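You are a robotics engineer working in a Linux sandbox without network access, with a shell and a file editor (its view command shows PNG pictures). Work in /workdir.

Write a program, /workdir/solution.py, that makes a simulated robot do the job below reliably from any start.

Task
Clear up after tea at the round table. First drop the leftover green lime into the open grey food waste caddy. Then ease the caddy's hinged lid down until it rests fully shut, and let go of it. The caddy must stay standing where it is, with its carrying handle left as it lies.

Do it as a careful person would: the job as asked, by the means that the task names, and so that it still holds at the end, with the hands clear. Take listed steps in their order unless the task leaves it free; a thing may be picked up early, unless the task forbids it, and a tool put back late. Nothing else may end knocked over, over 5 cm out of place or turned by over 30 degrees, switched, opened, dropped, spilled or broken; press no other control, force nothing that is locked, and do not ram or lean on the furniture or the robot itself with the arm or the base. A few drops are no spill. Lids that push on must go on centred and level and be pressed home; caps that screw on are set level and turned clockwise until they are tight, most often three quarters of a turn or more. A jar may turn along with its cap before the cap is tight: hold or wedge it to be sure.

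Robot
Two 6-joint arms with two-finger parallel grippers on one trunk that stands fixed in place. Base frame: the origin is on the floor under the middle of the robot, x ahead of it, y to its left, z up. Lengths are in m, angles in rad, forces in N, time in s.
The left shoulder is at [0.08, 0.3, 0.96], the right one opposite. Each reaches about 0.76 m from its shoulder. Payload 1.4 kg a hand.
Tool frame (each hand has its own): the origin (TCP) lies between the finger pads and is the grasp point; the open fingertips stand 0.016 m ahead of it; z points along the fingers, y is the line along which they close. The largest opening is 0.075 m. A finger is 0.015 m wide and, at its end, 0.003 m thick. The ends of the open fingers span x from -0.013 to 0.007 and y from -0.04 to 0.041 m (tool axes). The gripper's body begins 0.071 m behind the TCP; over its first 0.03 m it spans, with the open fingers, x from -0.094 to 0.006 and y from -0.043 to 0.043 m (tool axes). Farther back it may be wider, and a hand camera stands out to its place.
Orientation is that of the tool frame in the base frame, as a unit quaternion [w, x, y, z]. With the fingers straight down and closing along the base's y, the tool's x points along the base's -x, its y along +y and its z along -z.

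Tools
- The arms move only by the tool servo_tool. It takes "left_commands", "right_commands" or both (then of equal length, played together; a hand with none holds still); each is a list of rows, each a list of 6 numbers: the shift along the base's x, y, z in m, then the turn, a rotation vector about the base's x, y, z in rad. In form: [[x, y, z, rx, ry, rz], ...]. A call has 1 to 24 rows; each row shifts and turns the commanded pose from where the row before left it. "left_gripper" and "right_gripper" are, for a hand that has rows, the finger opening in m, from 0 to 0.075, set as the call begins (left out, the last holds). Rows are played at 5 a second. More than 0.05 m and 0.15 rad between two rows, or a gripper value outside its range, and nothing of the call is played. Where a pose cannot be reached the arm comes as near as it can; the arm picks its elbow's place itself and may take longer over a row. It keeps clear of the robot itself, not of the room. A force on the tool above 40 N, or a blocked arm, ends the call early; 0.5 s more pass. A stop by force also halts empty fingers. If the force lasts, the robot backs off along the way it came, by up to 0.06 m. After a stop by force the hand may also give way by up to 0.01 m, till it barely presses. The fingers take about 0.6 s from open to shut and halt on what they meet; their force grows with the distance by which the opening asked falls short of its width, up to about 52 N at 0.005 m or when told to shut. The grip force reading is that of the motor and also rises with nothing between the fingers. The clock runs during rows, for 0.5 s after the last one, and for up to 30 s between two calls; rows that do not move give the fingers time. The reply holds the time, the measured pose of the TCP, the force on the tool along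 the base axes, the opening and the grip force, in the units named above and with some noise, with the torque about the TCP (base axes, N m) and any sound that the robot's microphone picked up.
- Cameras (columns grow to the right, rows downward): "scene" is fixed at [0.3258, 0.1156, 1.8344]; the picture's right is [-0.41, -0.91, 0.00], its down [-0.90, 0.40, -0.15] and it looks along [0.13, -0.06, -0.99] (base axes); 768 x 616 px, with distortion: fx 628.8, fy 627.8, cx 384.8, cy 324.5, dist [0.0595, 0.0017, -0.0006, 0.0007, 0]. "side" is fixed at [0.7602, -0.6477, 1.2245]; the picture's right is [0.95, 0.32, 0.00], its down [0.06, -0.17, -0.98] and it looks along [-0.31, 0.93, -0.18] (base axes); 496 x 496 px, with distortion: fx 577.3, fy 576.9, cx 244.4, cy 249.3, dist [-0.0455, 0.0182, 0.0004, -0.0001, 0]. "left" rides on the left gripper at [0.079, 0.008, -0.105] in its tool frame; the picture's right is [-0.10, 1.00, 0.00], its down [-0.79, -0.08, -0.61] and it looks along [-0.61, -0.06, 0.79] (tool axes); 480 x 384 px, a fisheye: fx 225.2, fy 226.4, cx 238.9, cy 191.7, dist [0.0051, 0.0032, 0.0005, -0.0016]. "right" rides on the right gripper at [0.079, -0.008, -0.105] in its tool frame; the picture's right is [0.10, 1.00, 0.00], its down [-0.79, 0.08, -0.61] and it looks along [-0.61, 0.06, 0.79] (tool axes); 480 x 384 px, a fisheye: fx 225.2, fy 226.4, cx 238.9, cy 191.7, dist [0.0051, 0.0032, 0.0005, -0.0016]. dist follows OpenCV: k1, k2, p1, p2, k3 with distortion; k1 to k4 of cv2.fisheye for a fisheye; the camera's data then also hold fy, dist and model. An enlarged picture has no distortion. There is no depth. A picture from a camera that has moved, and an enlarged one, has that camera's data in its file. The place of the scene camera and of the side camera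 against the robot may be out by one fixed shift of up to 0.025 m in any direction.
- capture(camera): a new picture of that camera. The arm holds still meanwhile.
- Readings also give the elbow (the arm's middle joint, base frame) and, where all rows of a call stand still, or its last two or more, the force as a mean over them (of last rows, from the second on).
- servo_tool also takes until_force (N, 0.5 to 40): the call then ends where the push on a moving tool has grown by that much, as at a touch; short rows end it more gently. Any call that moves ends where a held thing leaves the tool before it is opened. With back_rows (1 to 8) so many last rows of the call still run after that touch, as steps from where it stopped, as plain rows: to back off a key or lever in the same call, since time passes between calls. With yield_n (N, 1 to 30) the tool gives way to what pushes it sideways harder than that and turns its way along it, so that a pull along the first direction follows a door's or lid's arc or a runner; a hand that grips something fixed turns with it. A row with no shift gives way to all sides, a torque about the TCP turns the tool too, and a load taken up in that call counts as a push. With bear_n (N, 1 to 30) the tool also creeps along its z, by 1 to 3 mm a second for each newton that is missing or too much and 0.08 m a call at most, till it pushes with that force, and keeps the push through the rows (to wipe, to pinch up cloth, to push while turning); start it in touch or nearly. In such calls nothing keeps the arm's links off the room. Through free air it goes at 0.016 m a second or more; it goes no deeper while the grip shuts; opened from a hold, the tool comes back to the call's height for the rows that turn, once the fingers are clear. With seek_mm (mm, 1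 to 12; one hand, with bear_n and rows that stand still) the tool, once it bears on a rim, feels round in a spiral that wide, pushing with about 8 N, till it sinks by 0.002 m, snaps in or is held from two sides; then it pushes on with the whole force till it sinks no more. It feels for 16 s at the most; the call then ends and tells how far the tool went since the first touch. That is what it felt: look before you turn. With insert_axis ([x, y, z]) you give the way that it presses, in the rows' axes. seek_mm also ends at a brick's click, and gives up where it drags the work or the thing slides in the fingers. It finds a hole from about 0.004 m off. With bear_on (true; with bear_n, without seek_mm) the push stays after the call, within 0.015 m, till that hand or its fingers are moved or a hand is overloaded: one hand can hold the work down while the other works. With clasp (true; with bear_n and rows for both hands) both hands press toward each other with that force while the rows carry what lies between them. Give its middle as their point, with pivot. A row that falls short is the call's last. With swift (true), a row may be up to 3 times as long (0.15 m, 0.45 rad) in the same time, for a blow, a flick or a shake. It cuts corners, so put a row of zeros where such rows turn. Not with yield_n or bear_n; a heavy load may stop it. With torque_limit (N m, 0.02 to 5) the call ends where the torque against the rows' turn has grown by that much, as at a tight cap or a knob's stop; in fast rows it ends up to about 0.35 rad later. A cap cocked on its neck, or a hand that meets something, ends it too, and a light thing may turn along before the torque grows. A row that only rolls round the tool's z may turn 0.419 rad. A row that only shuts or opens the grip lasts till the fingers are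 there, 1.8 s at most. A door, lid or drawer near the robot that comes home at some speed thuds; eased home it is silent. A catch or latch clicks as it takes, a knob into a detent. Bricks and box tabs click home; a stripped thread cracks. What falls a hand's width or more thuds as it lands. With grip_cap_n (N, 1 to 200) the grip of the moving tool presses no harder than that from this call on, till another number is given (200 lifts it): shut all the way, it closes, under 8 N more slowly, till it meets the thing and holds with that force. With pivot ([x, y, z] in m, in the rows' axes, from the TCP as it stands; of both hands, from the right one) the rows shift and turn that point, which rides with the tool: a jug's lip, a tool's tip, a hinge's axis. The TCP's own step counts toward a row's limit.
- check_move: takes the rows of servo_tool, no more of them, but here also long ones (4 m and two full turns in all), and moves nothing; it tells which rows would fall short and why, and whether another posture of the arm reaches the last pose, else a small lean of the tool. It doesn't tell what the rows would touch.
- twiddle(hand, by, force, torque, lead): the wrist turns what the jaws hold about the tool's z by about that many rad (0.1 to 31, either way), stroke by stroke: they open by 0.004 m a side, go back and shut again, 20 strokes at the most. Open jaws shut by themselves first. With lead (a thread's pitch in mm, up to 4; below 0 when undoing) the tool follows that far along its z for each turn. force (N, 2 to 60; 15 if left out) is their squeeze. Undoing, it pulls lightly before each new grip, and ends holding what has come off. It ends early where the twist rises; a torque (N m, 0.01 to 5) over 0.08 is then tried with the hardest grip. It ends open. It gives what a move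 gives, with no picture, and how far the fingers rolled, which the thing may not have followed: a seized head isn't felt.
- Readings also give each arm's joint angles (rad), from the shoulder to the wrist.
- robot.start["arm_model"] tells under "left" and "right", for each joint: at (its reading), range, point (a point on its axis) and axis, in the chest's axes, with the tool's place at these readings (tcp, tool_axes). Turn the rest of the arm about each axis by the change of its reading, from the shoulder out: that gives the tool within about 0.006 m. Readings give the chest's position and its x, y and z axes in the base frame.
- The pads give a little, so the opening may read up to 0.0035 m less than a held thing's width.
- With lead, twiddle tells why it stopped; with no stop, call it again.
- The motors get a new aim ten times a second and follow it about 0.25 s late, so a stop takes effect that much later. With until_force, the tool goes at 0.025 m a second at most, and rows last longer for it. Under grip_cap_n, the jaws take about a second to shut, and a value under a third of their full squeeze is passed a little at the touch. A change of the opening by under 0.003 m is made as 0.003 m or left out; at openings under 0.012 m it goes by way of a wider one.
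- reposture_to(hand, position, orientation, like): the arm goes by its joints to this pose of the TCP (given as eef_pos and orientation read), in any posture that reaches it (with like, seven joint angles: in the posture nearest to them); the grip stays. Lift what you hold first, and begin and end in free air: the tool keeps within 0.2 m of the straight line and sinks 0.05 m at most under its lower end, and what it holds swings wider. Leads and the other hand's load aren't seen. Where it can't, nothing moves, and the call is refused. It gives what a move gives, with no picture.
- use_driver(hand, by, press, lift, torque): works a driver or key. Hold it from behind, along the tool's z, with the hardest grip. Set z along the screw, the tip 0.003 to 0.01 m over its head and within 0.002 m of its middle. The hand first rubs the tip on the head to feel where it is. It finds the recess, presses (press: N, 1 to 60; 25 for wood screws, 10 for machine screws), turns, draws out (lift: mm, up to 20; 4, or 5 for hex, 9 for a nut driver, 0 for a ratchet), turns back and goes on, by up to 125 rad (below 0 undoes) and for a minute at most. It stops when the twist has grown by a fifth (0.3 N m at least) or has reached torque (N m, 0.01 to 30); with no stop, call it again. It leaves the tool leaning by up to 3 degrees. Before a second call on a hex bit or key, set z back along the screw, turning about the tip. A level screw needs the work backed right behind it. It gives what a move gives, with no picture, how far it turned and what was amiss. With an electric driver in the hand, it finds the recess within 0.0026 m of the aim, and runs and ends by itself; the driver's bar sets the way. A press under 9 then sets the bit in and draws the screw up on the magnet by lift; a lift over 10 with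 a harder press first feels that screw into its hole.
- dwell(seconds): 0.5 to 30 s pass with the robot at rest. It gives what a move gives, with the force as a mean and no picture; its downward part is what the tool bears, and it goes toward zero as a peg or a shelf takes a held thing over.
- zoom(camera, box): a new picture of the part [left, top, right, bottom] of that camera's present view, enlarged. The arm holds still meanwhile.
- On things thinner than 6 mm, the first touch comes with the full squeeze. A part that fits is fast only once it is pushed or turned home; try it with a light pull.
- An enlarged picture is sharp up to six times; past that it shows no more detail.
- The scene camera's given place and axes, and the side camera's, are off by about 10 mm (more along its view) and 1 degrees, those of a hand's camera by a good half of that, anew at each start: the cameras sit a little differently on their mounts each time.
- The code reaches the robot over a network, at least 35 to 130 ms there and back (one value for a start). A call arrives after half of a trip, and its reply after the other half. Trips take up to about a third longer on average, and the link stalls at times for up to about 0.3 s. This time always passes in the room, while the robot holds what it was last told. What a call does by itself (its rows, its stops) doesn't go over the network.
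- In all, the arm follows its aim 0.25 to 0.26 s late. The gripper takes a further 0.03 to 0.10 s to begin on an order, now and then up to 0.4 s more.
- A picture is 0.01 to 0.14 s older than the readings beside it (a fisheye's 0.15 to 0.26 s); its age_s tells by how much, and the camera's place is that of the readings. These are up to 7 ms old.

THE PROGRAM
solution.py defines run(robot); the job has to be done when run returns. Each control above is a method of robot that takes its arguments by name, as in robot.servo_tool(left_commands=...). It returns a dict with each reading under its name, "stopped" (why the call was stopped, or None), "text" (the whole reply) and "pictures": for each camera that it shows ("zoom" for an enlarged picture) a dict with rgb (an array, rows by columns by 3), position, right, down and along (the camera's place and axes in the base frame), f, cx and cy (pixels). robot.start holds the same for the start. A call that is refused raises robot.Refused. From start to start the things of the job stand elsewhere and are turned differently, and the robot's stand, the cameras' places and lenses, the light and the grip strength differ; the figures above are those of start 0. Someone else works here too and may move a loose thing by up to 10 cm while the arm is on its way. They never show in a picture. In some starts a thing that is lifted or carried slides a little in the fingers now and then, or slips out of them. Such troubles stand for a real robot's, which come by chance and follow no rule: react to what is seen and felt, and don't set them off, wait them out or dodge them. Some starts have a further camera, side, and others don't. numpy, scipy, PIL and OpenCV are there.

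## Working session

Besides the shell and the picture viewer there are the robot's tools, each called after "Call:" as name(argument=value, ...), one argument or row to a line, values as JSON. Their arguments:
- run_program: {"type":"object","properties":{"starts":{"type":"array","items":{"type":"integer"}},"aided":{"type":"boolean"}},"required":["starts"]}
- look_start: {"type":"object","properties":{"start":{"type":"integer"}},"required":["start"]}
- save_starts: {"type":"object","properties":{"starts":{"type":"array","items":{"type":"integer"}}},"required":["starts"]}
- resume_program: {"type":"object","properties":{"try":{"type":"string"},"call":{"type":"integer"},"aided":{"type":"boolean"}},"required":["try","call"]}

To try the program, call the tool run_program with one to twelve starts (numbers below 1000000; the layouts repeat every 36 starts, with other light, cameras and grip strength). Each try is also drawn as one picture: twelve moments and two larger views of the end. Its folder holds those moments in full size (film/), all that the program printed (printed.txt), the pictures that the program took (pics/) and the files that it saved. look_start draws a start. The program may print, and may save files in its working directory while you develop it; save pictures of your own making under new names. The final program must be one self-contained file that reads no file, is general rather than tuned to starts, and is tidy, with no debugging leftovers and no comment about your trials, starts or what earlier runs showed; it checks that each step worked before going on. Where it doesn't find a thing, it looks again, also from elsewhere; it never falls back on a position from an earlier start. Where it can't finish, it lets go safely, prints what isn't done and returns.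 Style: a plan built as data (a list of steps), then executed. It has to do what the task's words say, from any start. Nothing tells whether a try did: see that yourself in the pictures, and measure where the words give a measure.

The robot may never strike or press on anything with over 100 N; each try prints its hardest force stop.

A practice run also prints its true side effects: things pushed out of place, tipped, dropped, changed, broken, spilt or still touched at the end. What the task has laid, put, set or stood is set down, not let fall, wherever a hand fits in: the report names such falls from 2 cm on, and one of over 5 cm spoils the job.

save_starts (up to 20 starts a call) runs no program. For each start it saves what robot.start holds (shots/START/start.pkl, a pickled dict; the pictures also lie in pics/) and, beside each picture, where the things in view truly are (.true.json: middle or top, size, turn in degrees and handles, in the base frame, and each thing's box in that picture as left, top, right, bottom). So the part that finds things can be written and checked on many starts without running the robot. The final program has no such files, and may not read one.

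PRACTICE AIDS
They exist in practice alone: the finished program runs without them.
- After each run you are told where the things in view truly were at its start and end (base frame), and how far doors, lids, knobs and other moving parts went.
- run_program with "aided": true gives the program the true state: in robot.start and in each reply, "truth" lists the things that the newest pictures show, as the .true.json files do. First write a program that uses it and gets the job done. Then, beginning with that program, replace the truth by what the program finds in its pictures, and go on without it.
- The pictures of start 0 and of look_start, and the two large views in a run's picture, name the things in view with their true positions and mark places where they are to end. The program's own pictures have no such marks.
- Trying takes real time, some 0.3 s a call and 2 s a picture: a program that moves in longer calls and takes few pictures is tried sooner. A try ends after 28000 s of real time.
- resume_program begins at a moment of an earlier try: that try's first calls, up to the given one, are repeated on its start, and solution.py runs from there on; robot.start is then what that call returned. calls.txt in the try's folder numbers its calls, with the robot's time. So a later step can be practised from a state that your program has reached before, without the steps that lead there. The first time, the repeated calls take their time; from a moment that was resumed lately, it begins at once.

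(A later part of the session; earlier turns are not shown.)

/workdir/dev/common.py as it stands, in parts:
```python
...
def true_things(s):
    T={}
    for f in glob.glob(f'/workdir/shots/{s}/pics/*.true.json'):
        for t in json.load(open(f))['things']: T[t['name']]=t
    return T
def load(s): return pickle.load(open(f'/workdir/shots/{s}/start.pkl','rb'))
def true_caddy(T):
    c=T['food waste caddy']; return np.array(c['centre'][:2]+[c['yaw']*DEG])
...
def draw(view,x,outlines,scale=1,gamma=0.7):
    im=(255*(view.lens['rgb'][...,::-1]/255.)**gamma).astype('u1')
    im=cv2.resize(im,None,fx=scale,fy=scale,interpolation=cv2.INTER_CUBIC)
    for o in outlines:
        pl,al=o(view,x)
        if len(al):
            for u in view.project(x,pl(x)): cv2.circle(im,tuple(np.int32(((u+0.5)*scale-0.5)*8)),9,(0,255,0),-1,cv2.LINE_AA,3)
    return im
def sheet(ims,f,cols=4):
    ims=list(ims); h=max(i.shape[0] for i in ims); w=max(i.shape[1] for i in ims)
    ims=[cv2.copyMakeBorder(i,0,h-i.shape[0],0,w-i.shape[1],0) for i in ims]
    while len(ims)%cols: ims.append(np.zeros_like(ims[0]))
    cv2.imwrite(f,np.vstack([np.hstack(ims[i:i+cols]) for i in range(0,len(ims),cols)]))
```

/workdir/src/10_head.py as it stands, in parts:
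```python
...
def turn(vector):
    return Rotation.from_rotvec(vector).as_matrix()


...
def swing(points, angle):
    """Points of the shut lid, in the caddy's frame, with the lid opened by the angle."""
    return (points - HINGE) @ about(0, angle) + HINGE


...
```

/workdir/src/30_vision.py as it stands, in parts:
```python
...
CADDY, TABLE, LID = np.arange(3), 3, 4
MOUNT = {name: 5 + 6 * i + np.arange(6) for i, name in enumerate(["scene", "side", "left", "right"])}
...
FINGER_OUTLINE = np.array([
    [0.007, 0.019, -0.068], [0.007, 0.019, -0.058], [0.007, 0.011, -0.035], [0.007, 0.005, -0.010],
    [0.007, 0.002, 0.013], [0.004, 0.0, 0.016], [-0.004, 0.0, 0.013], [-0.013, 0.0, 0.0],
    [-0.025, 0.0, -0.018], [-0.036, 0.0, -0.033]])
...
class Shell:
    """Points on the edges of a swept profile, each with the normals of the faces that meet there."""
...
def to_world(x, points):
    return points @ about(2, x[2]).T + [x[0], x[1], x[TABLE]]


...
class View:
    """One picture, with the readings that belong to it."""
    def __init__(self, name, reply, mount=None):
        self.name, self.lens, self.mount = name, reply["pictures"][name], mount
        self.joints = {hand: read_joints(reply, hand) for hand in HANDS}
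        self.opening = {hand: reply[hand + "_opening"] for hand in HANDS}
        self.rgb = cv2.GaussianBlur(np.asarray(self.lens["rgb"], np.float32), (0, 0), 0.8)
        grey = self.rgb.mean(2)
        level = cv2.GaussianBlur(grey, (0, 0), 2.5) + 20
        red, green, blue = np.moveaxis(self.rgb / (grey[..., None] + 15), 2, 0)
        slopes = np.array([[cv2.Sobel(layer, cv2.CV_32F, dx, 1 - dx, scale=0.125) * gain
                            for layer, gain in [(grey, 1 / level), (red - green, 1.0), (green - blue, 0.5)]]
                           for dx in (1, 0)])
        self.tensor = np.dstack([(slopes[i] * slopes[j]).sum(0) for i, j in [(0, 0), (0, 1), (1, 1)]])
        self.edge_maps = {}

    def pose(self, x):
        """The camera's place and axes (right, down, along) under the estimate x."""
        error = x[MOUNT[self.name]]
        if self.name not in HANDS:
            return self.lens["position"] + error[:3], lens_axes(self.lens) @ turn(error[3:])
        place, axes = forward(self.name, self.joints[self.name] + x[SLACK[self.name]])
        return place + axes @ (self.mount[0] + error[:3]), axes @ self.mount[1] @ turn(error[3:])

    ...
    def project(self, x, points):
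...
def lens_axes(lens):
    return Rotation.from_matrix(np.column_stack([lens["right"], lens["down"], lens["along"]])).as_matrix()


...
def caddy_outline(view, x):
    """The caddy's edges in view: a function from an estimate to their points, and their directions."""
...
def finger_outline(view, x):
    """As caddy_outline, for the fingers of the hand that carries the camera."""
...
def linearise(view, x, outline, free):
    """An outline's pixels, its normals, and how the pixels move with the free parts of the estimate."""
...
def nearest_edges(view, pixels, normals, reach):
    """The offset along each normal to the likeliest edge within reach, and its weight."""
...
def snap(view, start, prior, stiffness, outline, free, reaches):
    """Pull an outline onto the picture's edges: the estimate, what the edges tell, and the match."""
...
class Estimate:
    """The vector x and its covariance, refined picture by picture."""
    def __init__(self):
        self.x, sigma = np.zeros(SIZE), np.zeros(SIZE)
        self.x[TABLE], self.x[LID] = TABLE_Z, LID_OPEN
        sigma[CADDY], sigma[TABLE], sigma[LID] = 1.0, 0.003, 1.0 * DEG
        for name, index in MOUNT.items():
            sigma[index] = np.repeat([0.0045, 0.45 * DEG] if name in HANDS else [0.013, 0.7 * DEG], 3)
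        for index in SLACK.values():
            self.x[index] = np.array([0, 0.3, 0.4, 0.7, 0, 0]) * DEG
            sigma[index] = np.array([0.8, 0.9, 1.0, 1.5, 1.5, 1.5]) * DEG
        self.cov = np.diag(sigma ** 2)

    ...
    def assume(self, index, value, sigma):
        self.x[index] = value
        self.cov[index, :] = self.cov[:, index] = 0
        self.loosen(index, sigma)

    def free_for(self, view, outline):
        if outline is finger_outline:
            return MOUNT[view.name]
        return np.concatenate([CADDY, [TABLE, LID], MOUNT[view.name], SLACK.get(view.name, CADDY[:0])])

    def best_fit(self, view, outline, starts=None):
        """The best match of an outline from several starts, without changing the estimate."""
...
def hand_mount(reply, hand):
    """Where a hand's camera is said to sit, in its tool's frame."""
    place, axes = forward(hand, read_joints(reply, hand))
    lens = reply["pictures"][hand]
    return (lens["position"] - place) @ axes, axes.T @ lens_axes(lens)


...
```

View /workdir/dev/a.png

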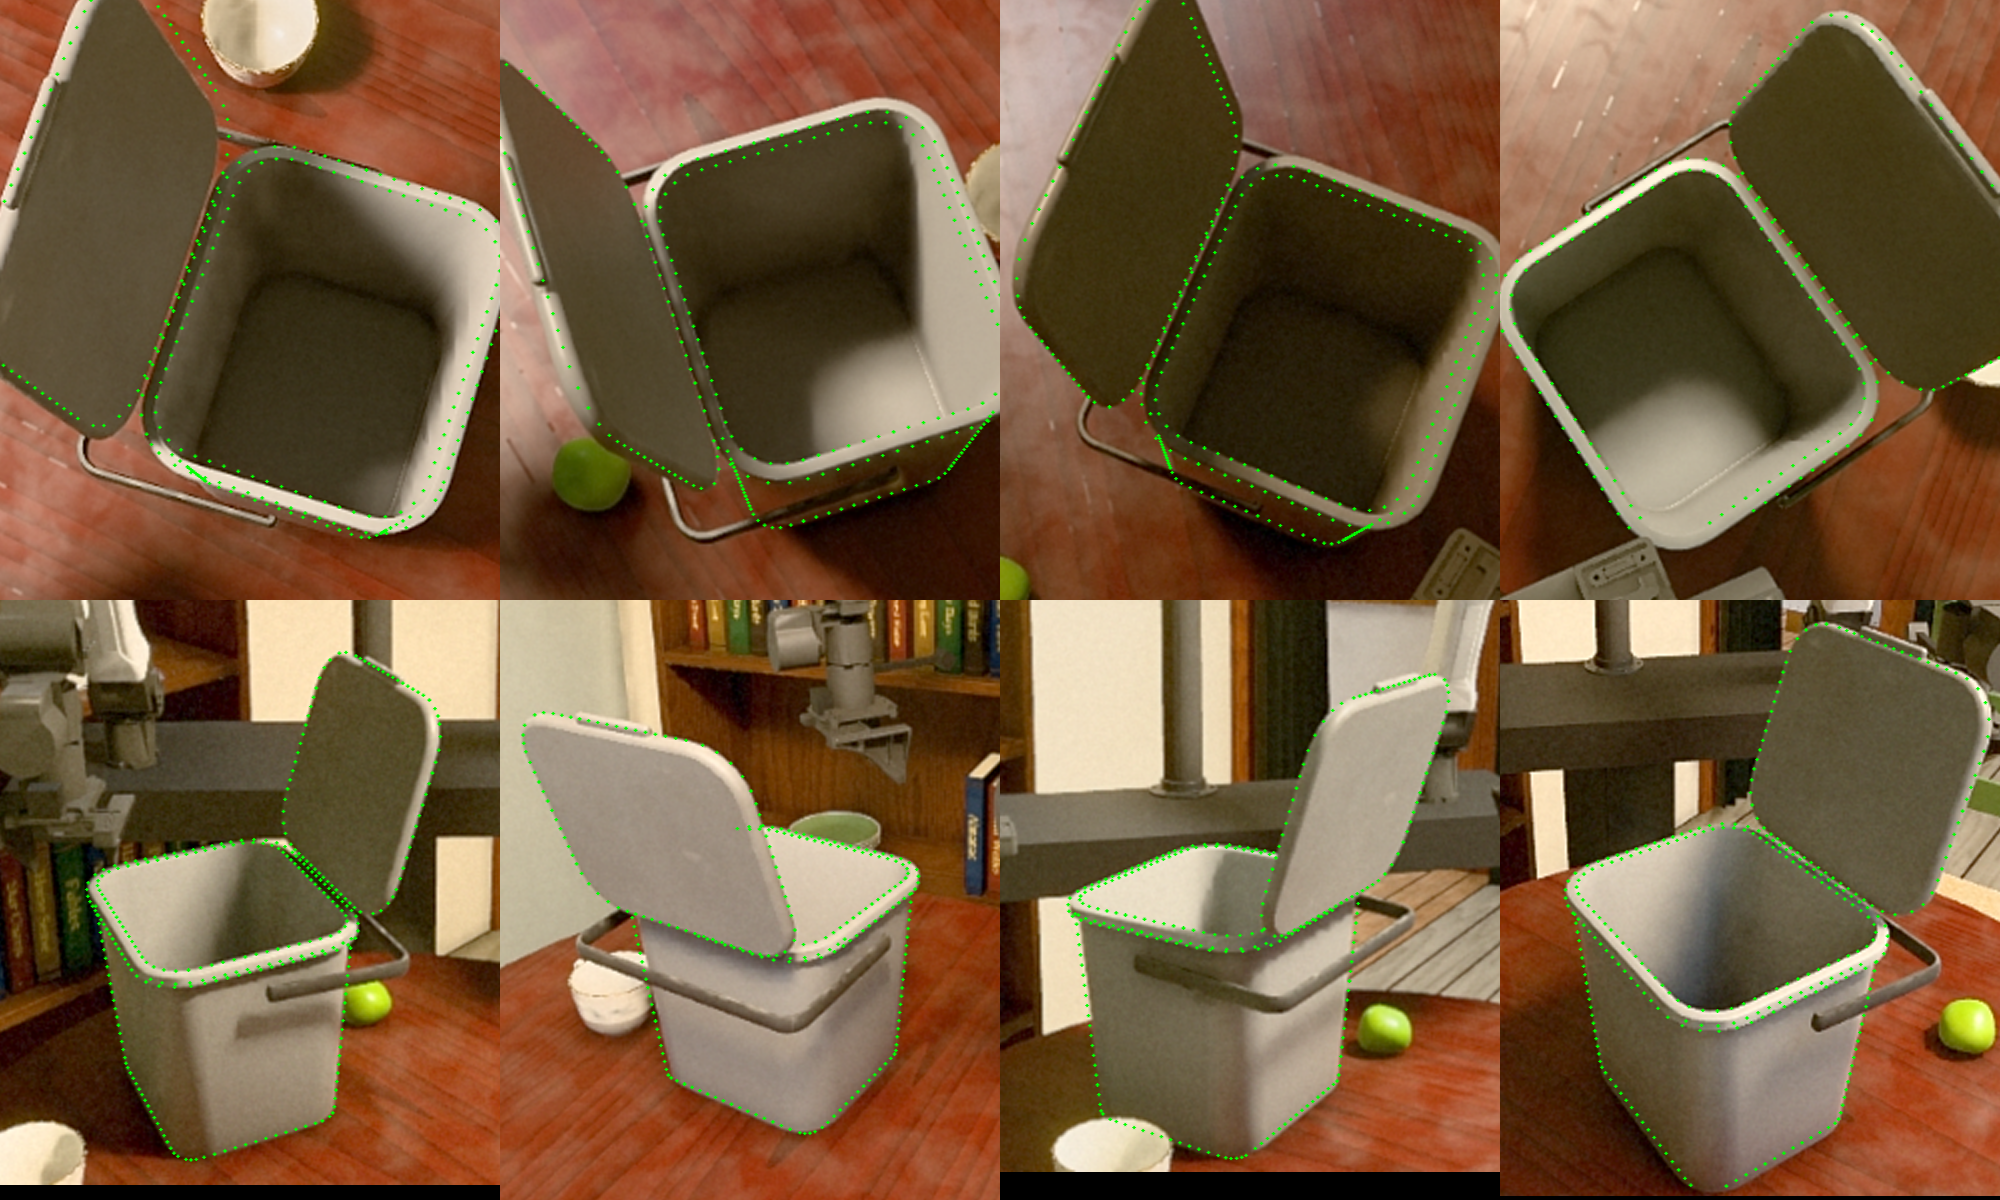

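```bash
cd /workdir; python3 - <<'E'
import re
f='src/30_vision.py'; s=open(f).read()
s=s.replace('''            return self.lens["position"] + error[:3], lens_axes(self.lens) @ turn(error[3:])
''','''            return self.lens["position"] + self.axes @ error[:3], self.axes @ turn(error[3:])
''')
s=s.replace('''        self.joints = {hand''','''        self.axes = lens_axes(self.lens)
        self.joints = {hand''')
s=s.replace('''            sigma[index] = np.repeat([0.0045, 0.45 * DEG] if name in HANDS else [0.013, 0.7 * DEG], 3)
''','''            sigma[index[:3]] = 0.0045 if name in HANDS else [0.013, 0.013, 0.022]
            sigma[index[3:]] = (0.45 if name in HANDS else 0.7) * DEG
''')
open(f,'w').write(s)
E
cat > dev/fitshape.py <<'E'
exec(open('dev/common.py').read())
G=globals()
names=['a','b','corner','width','depth','wtop','wfoot','la','lb','lcorner','lshift','lthick','hy','hz','lcham','ltop','rimz']
p0=np.array([0.108,0.095,0.04,0.009,0.009,0.005,0.022,0.108,0.095,0.04,0.0,0.012,0.095,0.189,0.003,0.005,0.188])
def build(p):
    d=dict(zip(names,p)); Z=d['rimz']
    G['RIM_HALF'],G['RIM_CORNER']=np.array([d['a'],d['b']]),d['corner']
    B=Shell([(d['wfoot']+0.004,0),(d['wfoot'],0.004),(d['wtop'],Z-d['depth']),(0,Z-d['depth']),(0,Z-0.002),(0.002,Z),(d['width'],Z),(d['width']+0.004,Z-0.04)],6)
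    G['RIM_HALF'],G['RIM_CORNER']=np.array([d['la'],d['lb']]),d['lcorner']
    z=0.189
    L=Shell([(d['lcham'],z),(0,z+0.003),(0.0005,z+d['lthick']-0.004),(d['ltop'],z+d['lthick'])]); L.points=L.points+[0,d['lshift'],0]
    G['RIM_HALF'],G['RIM_CORNER']=np.array([0.108,0.095]),0.04
    return B,L
views=[]
for s in range(36):
    d=load(s); c=true_caddy(true_things(s))
    for cam in ('scene','side'):
        E=Estimate(); E.assume(CADDY,c,[5e-4,5e-4,5e-3]); E.assume([TABLE,LID],[TABLE_Z,LID_OPEN],[3e-4,2e-3]); v=View(cam,d)
        x,_,m=E.best_fit(v,caddy_outline); v.edge_maps={}
        if m>0.5: views.append([v,E,x])
        else: print('skip',s,cam,m)
p=p0.copy(); free_p=[i for i,n in enumerate(names) if n not in('hy','hz','rimz','a')]
for it in range(4):
    B,L=build(p); G['BODY_SHELL'],G['LID_SHELL']=B,L
    pert=[build(p+1e-6*np.eye(len(p))[i]) for i in free_p]
    H=np.eye(len(free_p))/0.003**2; g=H@(p0-p)[free_p]; ms=[]
    for w in views:
        v,E,x=w; free=E.free_for(v,caddy_outline); S=np.linalg.inv(E.cov[np.ix_(free,free)])
        x,_,m=snap(v,x,E.x,S,caddy_outline,free,(2,2)); w[2]=x; ms.append(m)
        pix,n,sl=linearise(v,x,caddy_outline,free); off,wt=nearest_edges(v,pix,n,2.5)
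        allp=lambda B,L: to_world(x,np.vstack([B.points,swing(L.points,x[LID])]))
        A=allp(B,L); P=caddy_outline(v,x)[0](x)
        from scipy.spatial import cKDTree
        idx=cKDTree(A).query(P)[1]
        Js=np.stack([((v.project(x,allp(*q)[idx])-pix)*n).sum(1)/1e-6 for q in pert],1); Jx=np.einsum('ni,nik->nk',n,sl)
        W=wt/(1+(off/1.0)**2)**2
        Hxx=Jx.T@(Jx*W[:,None])+S; Hsx=Js.T@(Jx*W[:,None]); K=Hsx@np.linalg.inv(Hxx)
        H+=Js.T@(Js*W[:,None])-K@Hsx.T; g+=Js.T@(W*off)-K@(Jx.T@(W*off)+S@(E.x-x)[free])
    p[free_p]+=1.3*np.linalg.solve(H,g)
    print(it,'match',np.mean(ms).round(3),{n:round(float(q)*1000,1) for n,q in zip(names,p)})
for cam in ('scene','side'):
    M=np.array([x[MOUNT[cam]] for v,E,x in views if v.name==cam])*[1e3,1e3,1e3,1/DEG,1/DEG,1/DEG]; print(cam,M.mean(0),M.std(0))
E
timeout 550 python3 dev/fitshape.py
cat > dev/fitfinger.py <<'E'
exec(open('dev/common.py').read())
G=globals(); views=[]
for s in range(36):
    d=load(s)
    for h in HANDS:
        E=Estimate(); v=View(h,d,hand_mount(d,h)); x,_,m=E.best_fit(v,finger_outline); v.edge_maps={}; views.append([v,E,x])
for h in HANDS:
    M=np.array([v.mount[0] for v,E,x in views if v.name==h])*1000; print(h,M.mean(0),M.std(0))
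F0=FINGER_OUTLINE.copy(); idx=[(i,1) for i in range(5)]+[(4,2),(1,2)]+[(i,0) for i in range(5,10)]+[(5,1),(6,1),(8,1),(9,1)]
for it in range(8):
    H=np.eye(len(idx))/0.002**2; g=H@np.array([F0[k]-FINGER_OUTLINE[k] for k in idx]); ms=[]
    for w in views:
        v,E,x=w; free=E.free_for(v,finger_outline); S=np.linalg.inv(E.cov[np.ix_(free,free)])
        x,_,m=snap(v,x,E.x,S,finger_outline,free,(3,2)) if it!=4 else E.best_fit(v,finger_outline); v.edge_maps={}; w[2]=x; ms.append(m)
        pix,n,sl=linearise(v,x,finger_outline,free); off,wt=nearest_edges(v,pix,n,4 if it<4 else 2.5); Js=[]
        for k in idx:
            FINGER_OUTLINE[k]+=1e-7; Js.append(((v.project(x,finger_outline(v,x)[0](x))-pix)*n).sum(1)/1e-7); FINGER_OUTLINE[k]-=1e-7
        Js=np.array(Js).T; Jx=np.einsum('ni,nik->nk',n,sl); W=wt/(1+(off/(2.5 if it<4 else 1.2))**2)**2
        Hxx=Jx.T@(Jx*W[:,None])+S; Hsx=Js.T@(Jx*W[:,None]); K=Hsx@np.linalg.inv(Hxx)
        H+=Js.T@(Js*W[:,None])-K@Hsx.T; g+=Js.T@(W*off)-K@(Jx.T@(W*off)+S@(E.x-x)[free])
    for k,dv in zip(idx,np.linalg.solve(H,g)): FINGER_OUTLINE[k]+=dv
    print(it,np.mean(ms).round(3),np.min(ms).round(3))
print(np.round(FINGER_OUTLINE,4).tolist())
for cam in HANDS:
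    M=np.array([x[MOUNT[cam]] for v,E,x in views if v.name==cam])*[1e3,1e3,1e3,1/DEG,1/DEG,1/DEG]; print(cam,M.mean(0),M.std(0))
o=np.argsort(ms); print(np.array(ms)[o])
sheet([draw(views[i][0],views[i][2],[finger_outline],2,0.5)[280:700,130:900] for i in list(o[:4])+list(o[[30,60]])],'dev/a.png',3)
E
timeout 550 python3 dev/fitfinger.py
```

```text
0 match 0.677 {'a': 108.0, 'b': 94.9, 'corner': 40.7, 'width': 8.6, 'depth': 9.0, 'wtop': 5.2, 'wfoot': 21.5, 'la': 108.2, 'lb': 95.1, 'lcorner': 39.1, 'lshift': -0.2, 'lthick': 12.4, 'hy': 95.0, 'hz': 189.0, 'lcham': 3.4, 'ltop': 5.0, 'rimz': 188.0}
1 match 0.691 {'a': 108.0, 'b': 94.9, 'corner': 40.8, 'width': 8.5, 'depth': 9.0, 'wtop': 5.6, 'wfoot': 21.2, 'la': 108.4, 'lb': 95.2, 'lcorner': 38.9, 'lshift': -0.2, 'lthick': 12.6, 'hy': 95.0, 'hz': 189.0, 'lcham': 3.6, 'ltop': 4.9, 'rimz': 188.0}
2 match 0.699 {'a': 108.0, 'b': 94.8, 'corner': 40.8, 'width': 8.5, 'depth': 8.9, 'wtop': 6.0, 'wfoot': 21.1, 'la': 108.4, 'lb': 95.3, 'lcorner': 38.9, 'lshift': -0.3, 'lthick': 12.6, 'hy': 95.0, 'hz': 189.0, 'lcham': 3.8, 'ltop': 4.9, 'rimz': 188.0}
3 match 0.704 {'a': 108.0, 'b': 94.8, 'corner': 40.8, 'width': 8.4, 'depth': 8.9, 'wtop': 6.2, 'wfoot': 21.1, 'la': 108.5, 'lb': 95.3, 'lcorner': 38.9, 'lshift': -0.3, 'lthick': 12.6, 'hy': 95.0, 'hz': 189.0, 'lcham': 4.0, 'ltop': 4.9, 'rimz': 188.0}
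scene [ 2.098  2.063  9.272  0.003  0.119 -0.067] [ 7.441  8.166 11.342  0.493  0.383  0.553]
side [ 1.34   5.484  4.98  -0.155  0.063 -0.018] [ 7.915  4.584 10.021  0.313  0.342  0.211]
left [  79.097    7.922 -105.442] [1.18  1.115 0.32 ]
right [  79.321   -7.753 -105.387] [0.546 0.561 0.194]
0 0.517 0.251
1 0.573 0.227
2 0.635 0.275
3 0.723 0.366
4 0.791 0.564
5 0.795 0.569
6 0.798 0.572
7 0.796 0.57
[[0.007, 0.0236, -0.068], [0.007, 0.0235, -0.0499], [0.007, 0.0173, -0.035], [0.007, 0.007, -0.01], [0.007, 0.0034, 0.0122], [0.0115, -0.0002, 0.016], [-0.0034, -0.0002, 0.013], [-0.0156, 0.0, 0.0], [-0.0323, 0.0012, -0.018], [-0.0445, 0.0019, -0.033]]
left [-1.196  0.32   2.395  0.038  0.008  0.001] [4.929 3.324 4.69  0.106 0.111 0.175]
right [ 2.041 -0.786  0.323 -0.002  0.063  0.097] [4.776 3.642 5.32  0.084 0.109 0.139]
[0.57  0.608 0.608 0.612 0.639 0.643 0.648 0.659 0.689 0.691 0.703 0.704 0.707 0.718 0.73  0.73  0.733 0.734 0.746 0.746 0.752 0.758 0.763 0.779 0.779 0.781 0.783 0.786
 0.791 0.793 0.797 0.801 0.803 0.815 0.816 0.82  0.829 0.83  0.832 0.833 0.837 0.838 0.845 0.845 0.847 0.847 0.848 0.849 0.853 0.854 0.857 0.861 0.868 0.869 0.87  0.87
 0.871 0.871 0.873 0.873 0.874 0.875 0.877 0.878 0.879 0.879 0.881 0.881 0.881 0.888 0.889 0.889]
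```

```bash
cd /workdir; ls -la . src dev runs; wc -l src/*.py dev/*.py
```

```text
.:
total 44
drwxr-xr-x  9 agent agent 4096 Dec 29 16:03 .
drwxr-xr-x 22 root  root  4096 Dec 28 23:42 ..
drwxr-xr-x  2 agent agent 4096 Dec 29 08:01 __pycache__
drwxr-xr-x  2 agent agent 4096 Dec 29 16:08 dev
drwxr-xr-x  2 agent agent 4096 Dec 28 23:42 pics
drwxr-xr-x 15 agent agent 4096 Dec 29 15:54 runs
drwxr-xr-x 38 agent agent 4096 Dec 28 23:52 shots
-rw-r--r--  1 agent agent 5741 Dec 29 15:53 solution.py
drwxr-xr-x  2 agent agent 4096 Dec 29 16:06 src
drwxr-xr-x  3 agent agent 4096 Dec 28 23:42 start0

dev:
total 16296
drwxr-xr-x 2 agent agent    4096 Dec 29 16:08 .
drwxr-xr-x 9 agent agent    4096 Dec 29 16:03 ..
-rw-r--r-- 1 agent agent 2713927 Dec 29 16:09 a.png
-rw-r--r-- 1 agent agent 1419581 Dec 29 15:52 b.png
-rw-r--r-- 1 agent agent    1926 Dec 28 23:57 base.py
-rw-r--r-- 1 agent agent    1329 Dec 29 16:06 common.py
-rw-r--r-- 1 agent agent    1584 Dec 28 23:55 e1.py
-rw-r--r-- 1 agent agent     471 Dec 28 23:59 e2.py
-rw-r--r-- 1 agent agent    1666 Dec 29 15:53 e3.py
-rw-r--r-- 1 agent agent    1865 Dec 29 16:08 fitfinger.py
-rw-r--r-- 1 agent agent    1627 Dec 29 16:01 fitsag.py
-rw-r--r-- 1 agent agent    2620 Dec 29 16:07 fitshape.py
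-rw-r--r-- 1 agent agent    2037 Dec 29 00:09 kin.py
-rw-r--r-- 1 agent agent    3963 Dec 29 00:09 lib.py
-rw-r--r-- 1 agent agent    1093 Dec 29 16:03 ov.py
-rw-r--r-- 1 agent agent    1361 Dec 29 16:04 ov2.py
-rw-r--r-- 1 agent agent 4747243 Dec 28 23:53 s0.png
-rw-r--r-- 1 agent agent 3636292 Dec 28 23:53 s1.png
-rw-r--r-- 1 agent agent 4068921 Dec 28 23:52 s2.png
-rw-r--r-- 1 agent agent   13190 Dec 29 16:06 scene_fit.pkl
-rw-r--r-- 1 agent agent     535 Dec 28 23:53 sheet.py
-rw-r--r-- 1 agent agent     751 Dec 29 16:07 t_ov.py
-rw-r--r-- 1 agent agent     808 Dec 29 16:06 t_scene.py
-rw-r--r-- 1 agent agent     784 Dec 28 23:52 tab.py
-rw-r--r-- 1 agent agent     112 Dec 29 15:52 watchdog.py

runs:
total 60
drwxr-xr-x 15 agent agent 4096 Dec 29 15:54 .
drwxr-xr-x  9 agent agent 4096 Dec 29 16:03 ..
drwxr-xr-x  4 agent agent 4096 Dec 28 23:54 003_start0
drwxr-xr-x  4 agent agent 4096 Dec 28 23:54 003_start4
drwxr-xr-x  4 agent agent 4096 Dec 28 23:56 004_start0
drwxr-xr-x  4 agent agent 4096 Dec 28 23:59 005_start0
drwxr-xr-x  4 agent agent 4096 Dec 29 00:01 006_start0
drwxr-xr-x  4 agent agent 4096 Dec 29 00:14 007_start1
drwxr-xr-x  4 agent agent 4096 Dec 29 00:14 007_start29
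drwxr-xr-x  4 agent agent 4096 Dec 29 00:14 007_start33
drwxr-xr-x  4 agent agent 4096 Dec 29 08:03 008_start2
drwxr-xr-x  4 agent agent 4096 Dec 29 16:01 009_start28
drwxr-xr-x  4 agent agent 4096 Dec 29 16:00 009_start29
drwxr-xr-x  4 agent agent 4096 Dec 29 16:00 009_start35
drwxr-xr-x  4 agent agent 4096 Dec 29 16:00 009_start9

src:
total 40
drwxr-xr-x 2 agent agent  4096 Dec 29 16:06 .
drwxr-xr-x 9 agent agent  4096 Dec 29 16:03 ..
-rw-r--r-- 1 agent agent  3360 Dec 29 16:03 10_head.py
-rw-r--r-- 1 agent agent  4259 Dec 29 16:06 20_arm.py
-rw-r--r-- 1 agent agent 18217 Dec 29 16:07 30_vision.py
   95 src/10_head.py
   81 src/20_arm.py
  352 src/30_vision.py
   34 dev/base.py
   26 dev/common.py
   31 dev/e1.py
   12 dev/e2.py
   33 dev/e3.py
   27 dev/fitfinger.py
   29 dev/fitsag.py
   42 dev/fitshape.py
   43 dev/kin.py
   77 dev/lib.py
   20 dev/ov.py
   23 dev/ov2.py
   12 dev/sheet.py
   12 dev/t_ov.py
   13 dev/t_scene.py
   11 dev/tab.py
    2 dev/watchdog.py
  975 total
```

```bash
cd /workdir; cat src/10_head.py src/20_arm.py
```

```text
"""Drop the lime into the food waste caddy, ease its lid down and press it shut.

One estimate holds the caddy's pose together with the errors of the cameras and of the arms'
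joint readings. Each picture refines it by matching the known outlines of the caddy and of the
fingers. Moves are planned on a model of the arms that is kept clear of the things on the table.
"""
import itertools

import cv2
import numpy as np
from scipy.spatial.transform import Rotation

UP = np.array([0.0, 0.0, 1.0])
DEG = np.pi / 180
HANDS = {"left": 1.0, "right": -1.0}

# The things of the job. The caddy's frame: origin on the table under its middle, y to the hinge.
TABLE_Z = 0.725
LIME_RADIUS = 0.025
RIM_HALF, RIM_CORNER, RIM_Z, RIM_WIDTH, RIM_DEPTH = np.array([0.108, 0.095]), 0.04, 0.188, 0.009, 0.009
WALL_TOP, WALL_FOOT = 0.005, 0.022
LID_THICK, LID_OPEN, LID_ON_CATCH = 0.012, 108 * DEG, 2.5 * DEG
HINGE = np.array([0.0, 0.095, 0.189])


class Failed(Exception):
    """A step could not be done."""


# ---------------------------------------------------------------- geometry

def unit(v):
    return v / np.maximum(np.linalg.norm(v, axis=-1, keepdims=True), 1e-12)


def turn(vector):
    return Rotation.from_rotvec(vector).as_matrix()


def turn_between(start, end):
    return Rotation.from_matrix(end @ start.T).as_rotvec()


def about(axis, angle):
    """Rotations about axis 0, 1 or 2, for any array of angles."""
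    angle = np.asarray(angle, float)
    i, j = (axis + 1) % 3, (axis + 2) % 3
    matrix = np.zeros(angle.shape + (3, 3))
    matrix[..., axis, axis] = 1.0
    matrix[..., i, i] = matrix[..., j, j] = np.cos(angle)
    matrix[..., j, i] = np.sin(angle)
    matrix[..., i, j] = -np.sin(angle)
    return matrix


def rim_ring(inset, z, per_corner=6, per_side=0):
    """Points round the caddy's rounded rectangle, set in from the rim's outer edge."""
    points = []
    for quarter, signs in enumerate([(1, 1), (-1, 1), (-1, -1), (1, -1)]):
        angles = (quarter + np.linspace(0, 1, per_corner)) * np.pi / 2
        points.append((RIM_HALF - RIM_CORNER) * signs
                      + (RIM_CORNER - inset) * np.column_stack([np.cos(angles), np.sin(angles)]))
    ring = np.vstack(points)
    return np.column_stack([ring, np.full(len(ring), z)])


def swing(points, angle):
    """Points of the shut lid, in the caddy's frame, with the lid opened by the angle."""
    return (points - HINGE) @ about(0, angle) + HINGE


def beyond_rim(points):
    """Horizontal distance outside the rim's outer edge, in the caddy's frame."""
    d = np.abs(points[..., :2]) - (RIM_HALF - RIM_CORNER)
    return np.linalg.norm(np.maximum(d, 0), axis=-1) + np.minimum(d.max(-1), 0) - RIM_CORNER


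def slab_distance(sideways, z, low, high):
    upright = np.maximum(low - z, z - high)
    return (np.hypot(np.maximum(sideways, 0), np.maximum(upright, 0))
            + np.minimum(np.maximum(sideways, upright), 0))


def body_distance(points):
    sideways, z = beyond_rim(points), points[..., 2]
    inset = np.interp(z, [0, RIM_Z], [WALL_FOOT, WALL_TOP])
    return np.minimum(slab_distance(sideways + inset, z, 0, RIM_Z),
                      slab_distance(sideways, z, RIM_Z - RIM_DEPTH, RIM_Z))


def lid_distance(points, angle):
    shut = swing(points, -angle)
    return slab_distance(beyond_rim(shut), shut[..., 2], HINGE[2], HINGE[2] + LID_THICK)


# ---------------------------------------------------------------- the arms

UPPER_ARM, FOREARM, FOREARM_BEND = 0.264, 0.2522, 0.2402
WRIST_LENGTH, HAND_LENGTH, TCP_OFFSET = 0.074, 0.1666, 0.044
JOINT_LOW = np.array([-1.4, -1.536, 0.035, -1.536, -1.536, -2.059])
JOINT_HIGH = np.array([1.4, 2.059, 3.054, 1.536, 1.536, 2.059])
FULLY_OPEN = 0.075
FINGERTIP = np.array([0.0, 0.0, 0.015])

# Balls [x, y, z, radius] in the tool's frame; a finger's y counts from its inner face.
FINGER_BALLS = np.array(
    [[x, radius, z, radius] for z, radius, xs in [
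        (0.013, 0.002, (0.003, -0.004)), (0.0, 0.003, (0.004, -0.010)),
        (-0.014, 0.004, (0.003, -0.018)), (-0.028, 0.005, (0.002, -0.014, -0.030)),
        (-0.043, 0.007, (0.0, -0.017, -0.034, -0.052)),
        (-0.060, 0.010, (-0.003, -0.023, -0.043, -0.064, -0.086))] for x in xs])
HAND_BALLS = np.array(
    [[x, y, -0.078, 0.016] for x in (-0.008, -0.032, -0.056, -0.080) for y in (-0.03, 0.0, 0.03)]
    + [[-0.044, 0.0, z, 0.034] for z in (-0.105, -0.135, -0.165)]
    + [[-0.082, 0.0, -0.102, 0.02], [0.015, 0.0, -0.107, 0.008], [0.045, 0.0, -0.107, 0.008],
       [0.084, 0.0, -0.112, 0.021]])


def shoulder_axis(hand):
    return np.array([0.06, 0.3 * HANDS[hand], 0.96])


def read_joints(reply, hand):
    """The six joint angles, with the same signs for both arms."""
    a, side = reply[hand + "_joint angles"], HANDS[hand]
    return np.array([-side * a[0], a[1], a[3], a[4], -side * (a[5] - np.pi / 2), -side * a[6]])


def chain(hand, q):
    """Shoulder, elbow, wrist and knuckle, and the axes of the wrist and of the tool."""
    yawed = about(2, q[..., 0])
    shoulder = shoulder_axis(hand) + 0.02 * yawed[..., 0]
    elbow = shoulder + UPPER_ARM * (yawed @ about(1, q[..., 1]))[..., 2]
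    wrist = elbow + FOREARM * (yawed @ about(1, q[..., 1] + q[..., 2] - FOREARM_BEND))[..., 2]
    pitched = yawed @ about(1, q[..., 1:4].sum(-1))
    knuckle = wrist + WRIST_LENGTH * pitched[..., 2]
    return shoulder, elbow, wrist, knuckle, pitched, pitched @ about(0, q[..., 4]) @ about(2, q[..., 5])


def forward(hand, q):
    """The tool's place and axes at these joint angles."""
    _, _, _, knuckle, _, axes = chain(hand, q)
    return knuckle + HAND_LENGTH * axes[..., 2] + TCP_OFFSET * axes[..., 0], axes


def inverse(hand, place, axes):
    """Joint angles for tool poses, and the room left to the joints' ends and to full stretch."""
    knuckle = place - HAND_LENGTH * axes[..., 2] - TCP_OFFSET * axes[..., 0] - shoulder_axis(hand)
    yaw = np.arctan2(knuckle[..., 1], knuckle[..., 0])
    local = about(2, -yaw) @ axes
    pitch = (np.arctan2(local[..., 0, 2], local[..., 2, 2]) + np.pi / 2) % (2 * np.pi) - np.pi / 2
    out = np.hypot(knuckle[..., 0], knuckle[..., 1]) - 0.02 - WRIST_LENGTH * np.sin(pitch)
    high = knuckle[..., 2] - WRIST_LENGTH * np.cos(pitch)
    span = np.hypot(out, high)
    bend = np.arccos(np.clip((span ** 2 - UPPER_ARM ** 2 - FOREARM ** 2) / (2 * UPPER_ARM * FOREARM), -1, 1))
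    lift = np.arctan2(out, high) - np.arctan2(FOREARM * np.sin(bend), UPPER_ARM + FOREARM * np.cos(bend))
    q = np.stack([yaw, lift, bend + FOREARM_BEND, pitch - lift - bend - FOREARM_BEND,
                  -np.arcsin(np.clip(local[..., 1, 2], -1, 1)),
                  np.arctan2(local[..., 1, 0], local[..., 1, 1])], -1)
    room = np.minimum(q - JOINT_LOW, JOINT_HIGH - q).min(-1)
    return q, np.minimum(room, 10 * (UPPER_ARM + FOREARM - span))


def arm_balls(hand, q, opening):
    """Centres and radii of balls that stand for the arm; the two fingers come first."""
    shoulder, elbow, wrist, knuckle, pitched, axes = chain(hand, q)
    finger = FINGER_BALLS + [0, opening / 2, 0, 0]
    tool = np.vstack([finger, finger * [1, -1, 1, 1], HAND_BALLS])
    centres = knuckle[..., None, :] + (tool[:, :3] + [TCP_OFFSET, 0, HAND_LENGTH]) @ np.swapaxes(axes, -1, -2)
    links = [knuckle - 0.055 * pitched[..., 0], wrist, (wrist + knuckle) / 2 - 0.03 * pitched[..., 0]]
    links += [wrist + t * (elbow - wrist) for t in (0.2, 0.4, 0.6, 0.8, 1.0)]
    links += [elbow + t * (shoulder - elbow) for t in (0.25, 0.5, 0.75)]
    return (np.concatenate([centres, np.stack(links, -2)], -2),
            np.concatenate([tool[:, 3], np.full(len(links), 0.047)]))
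```

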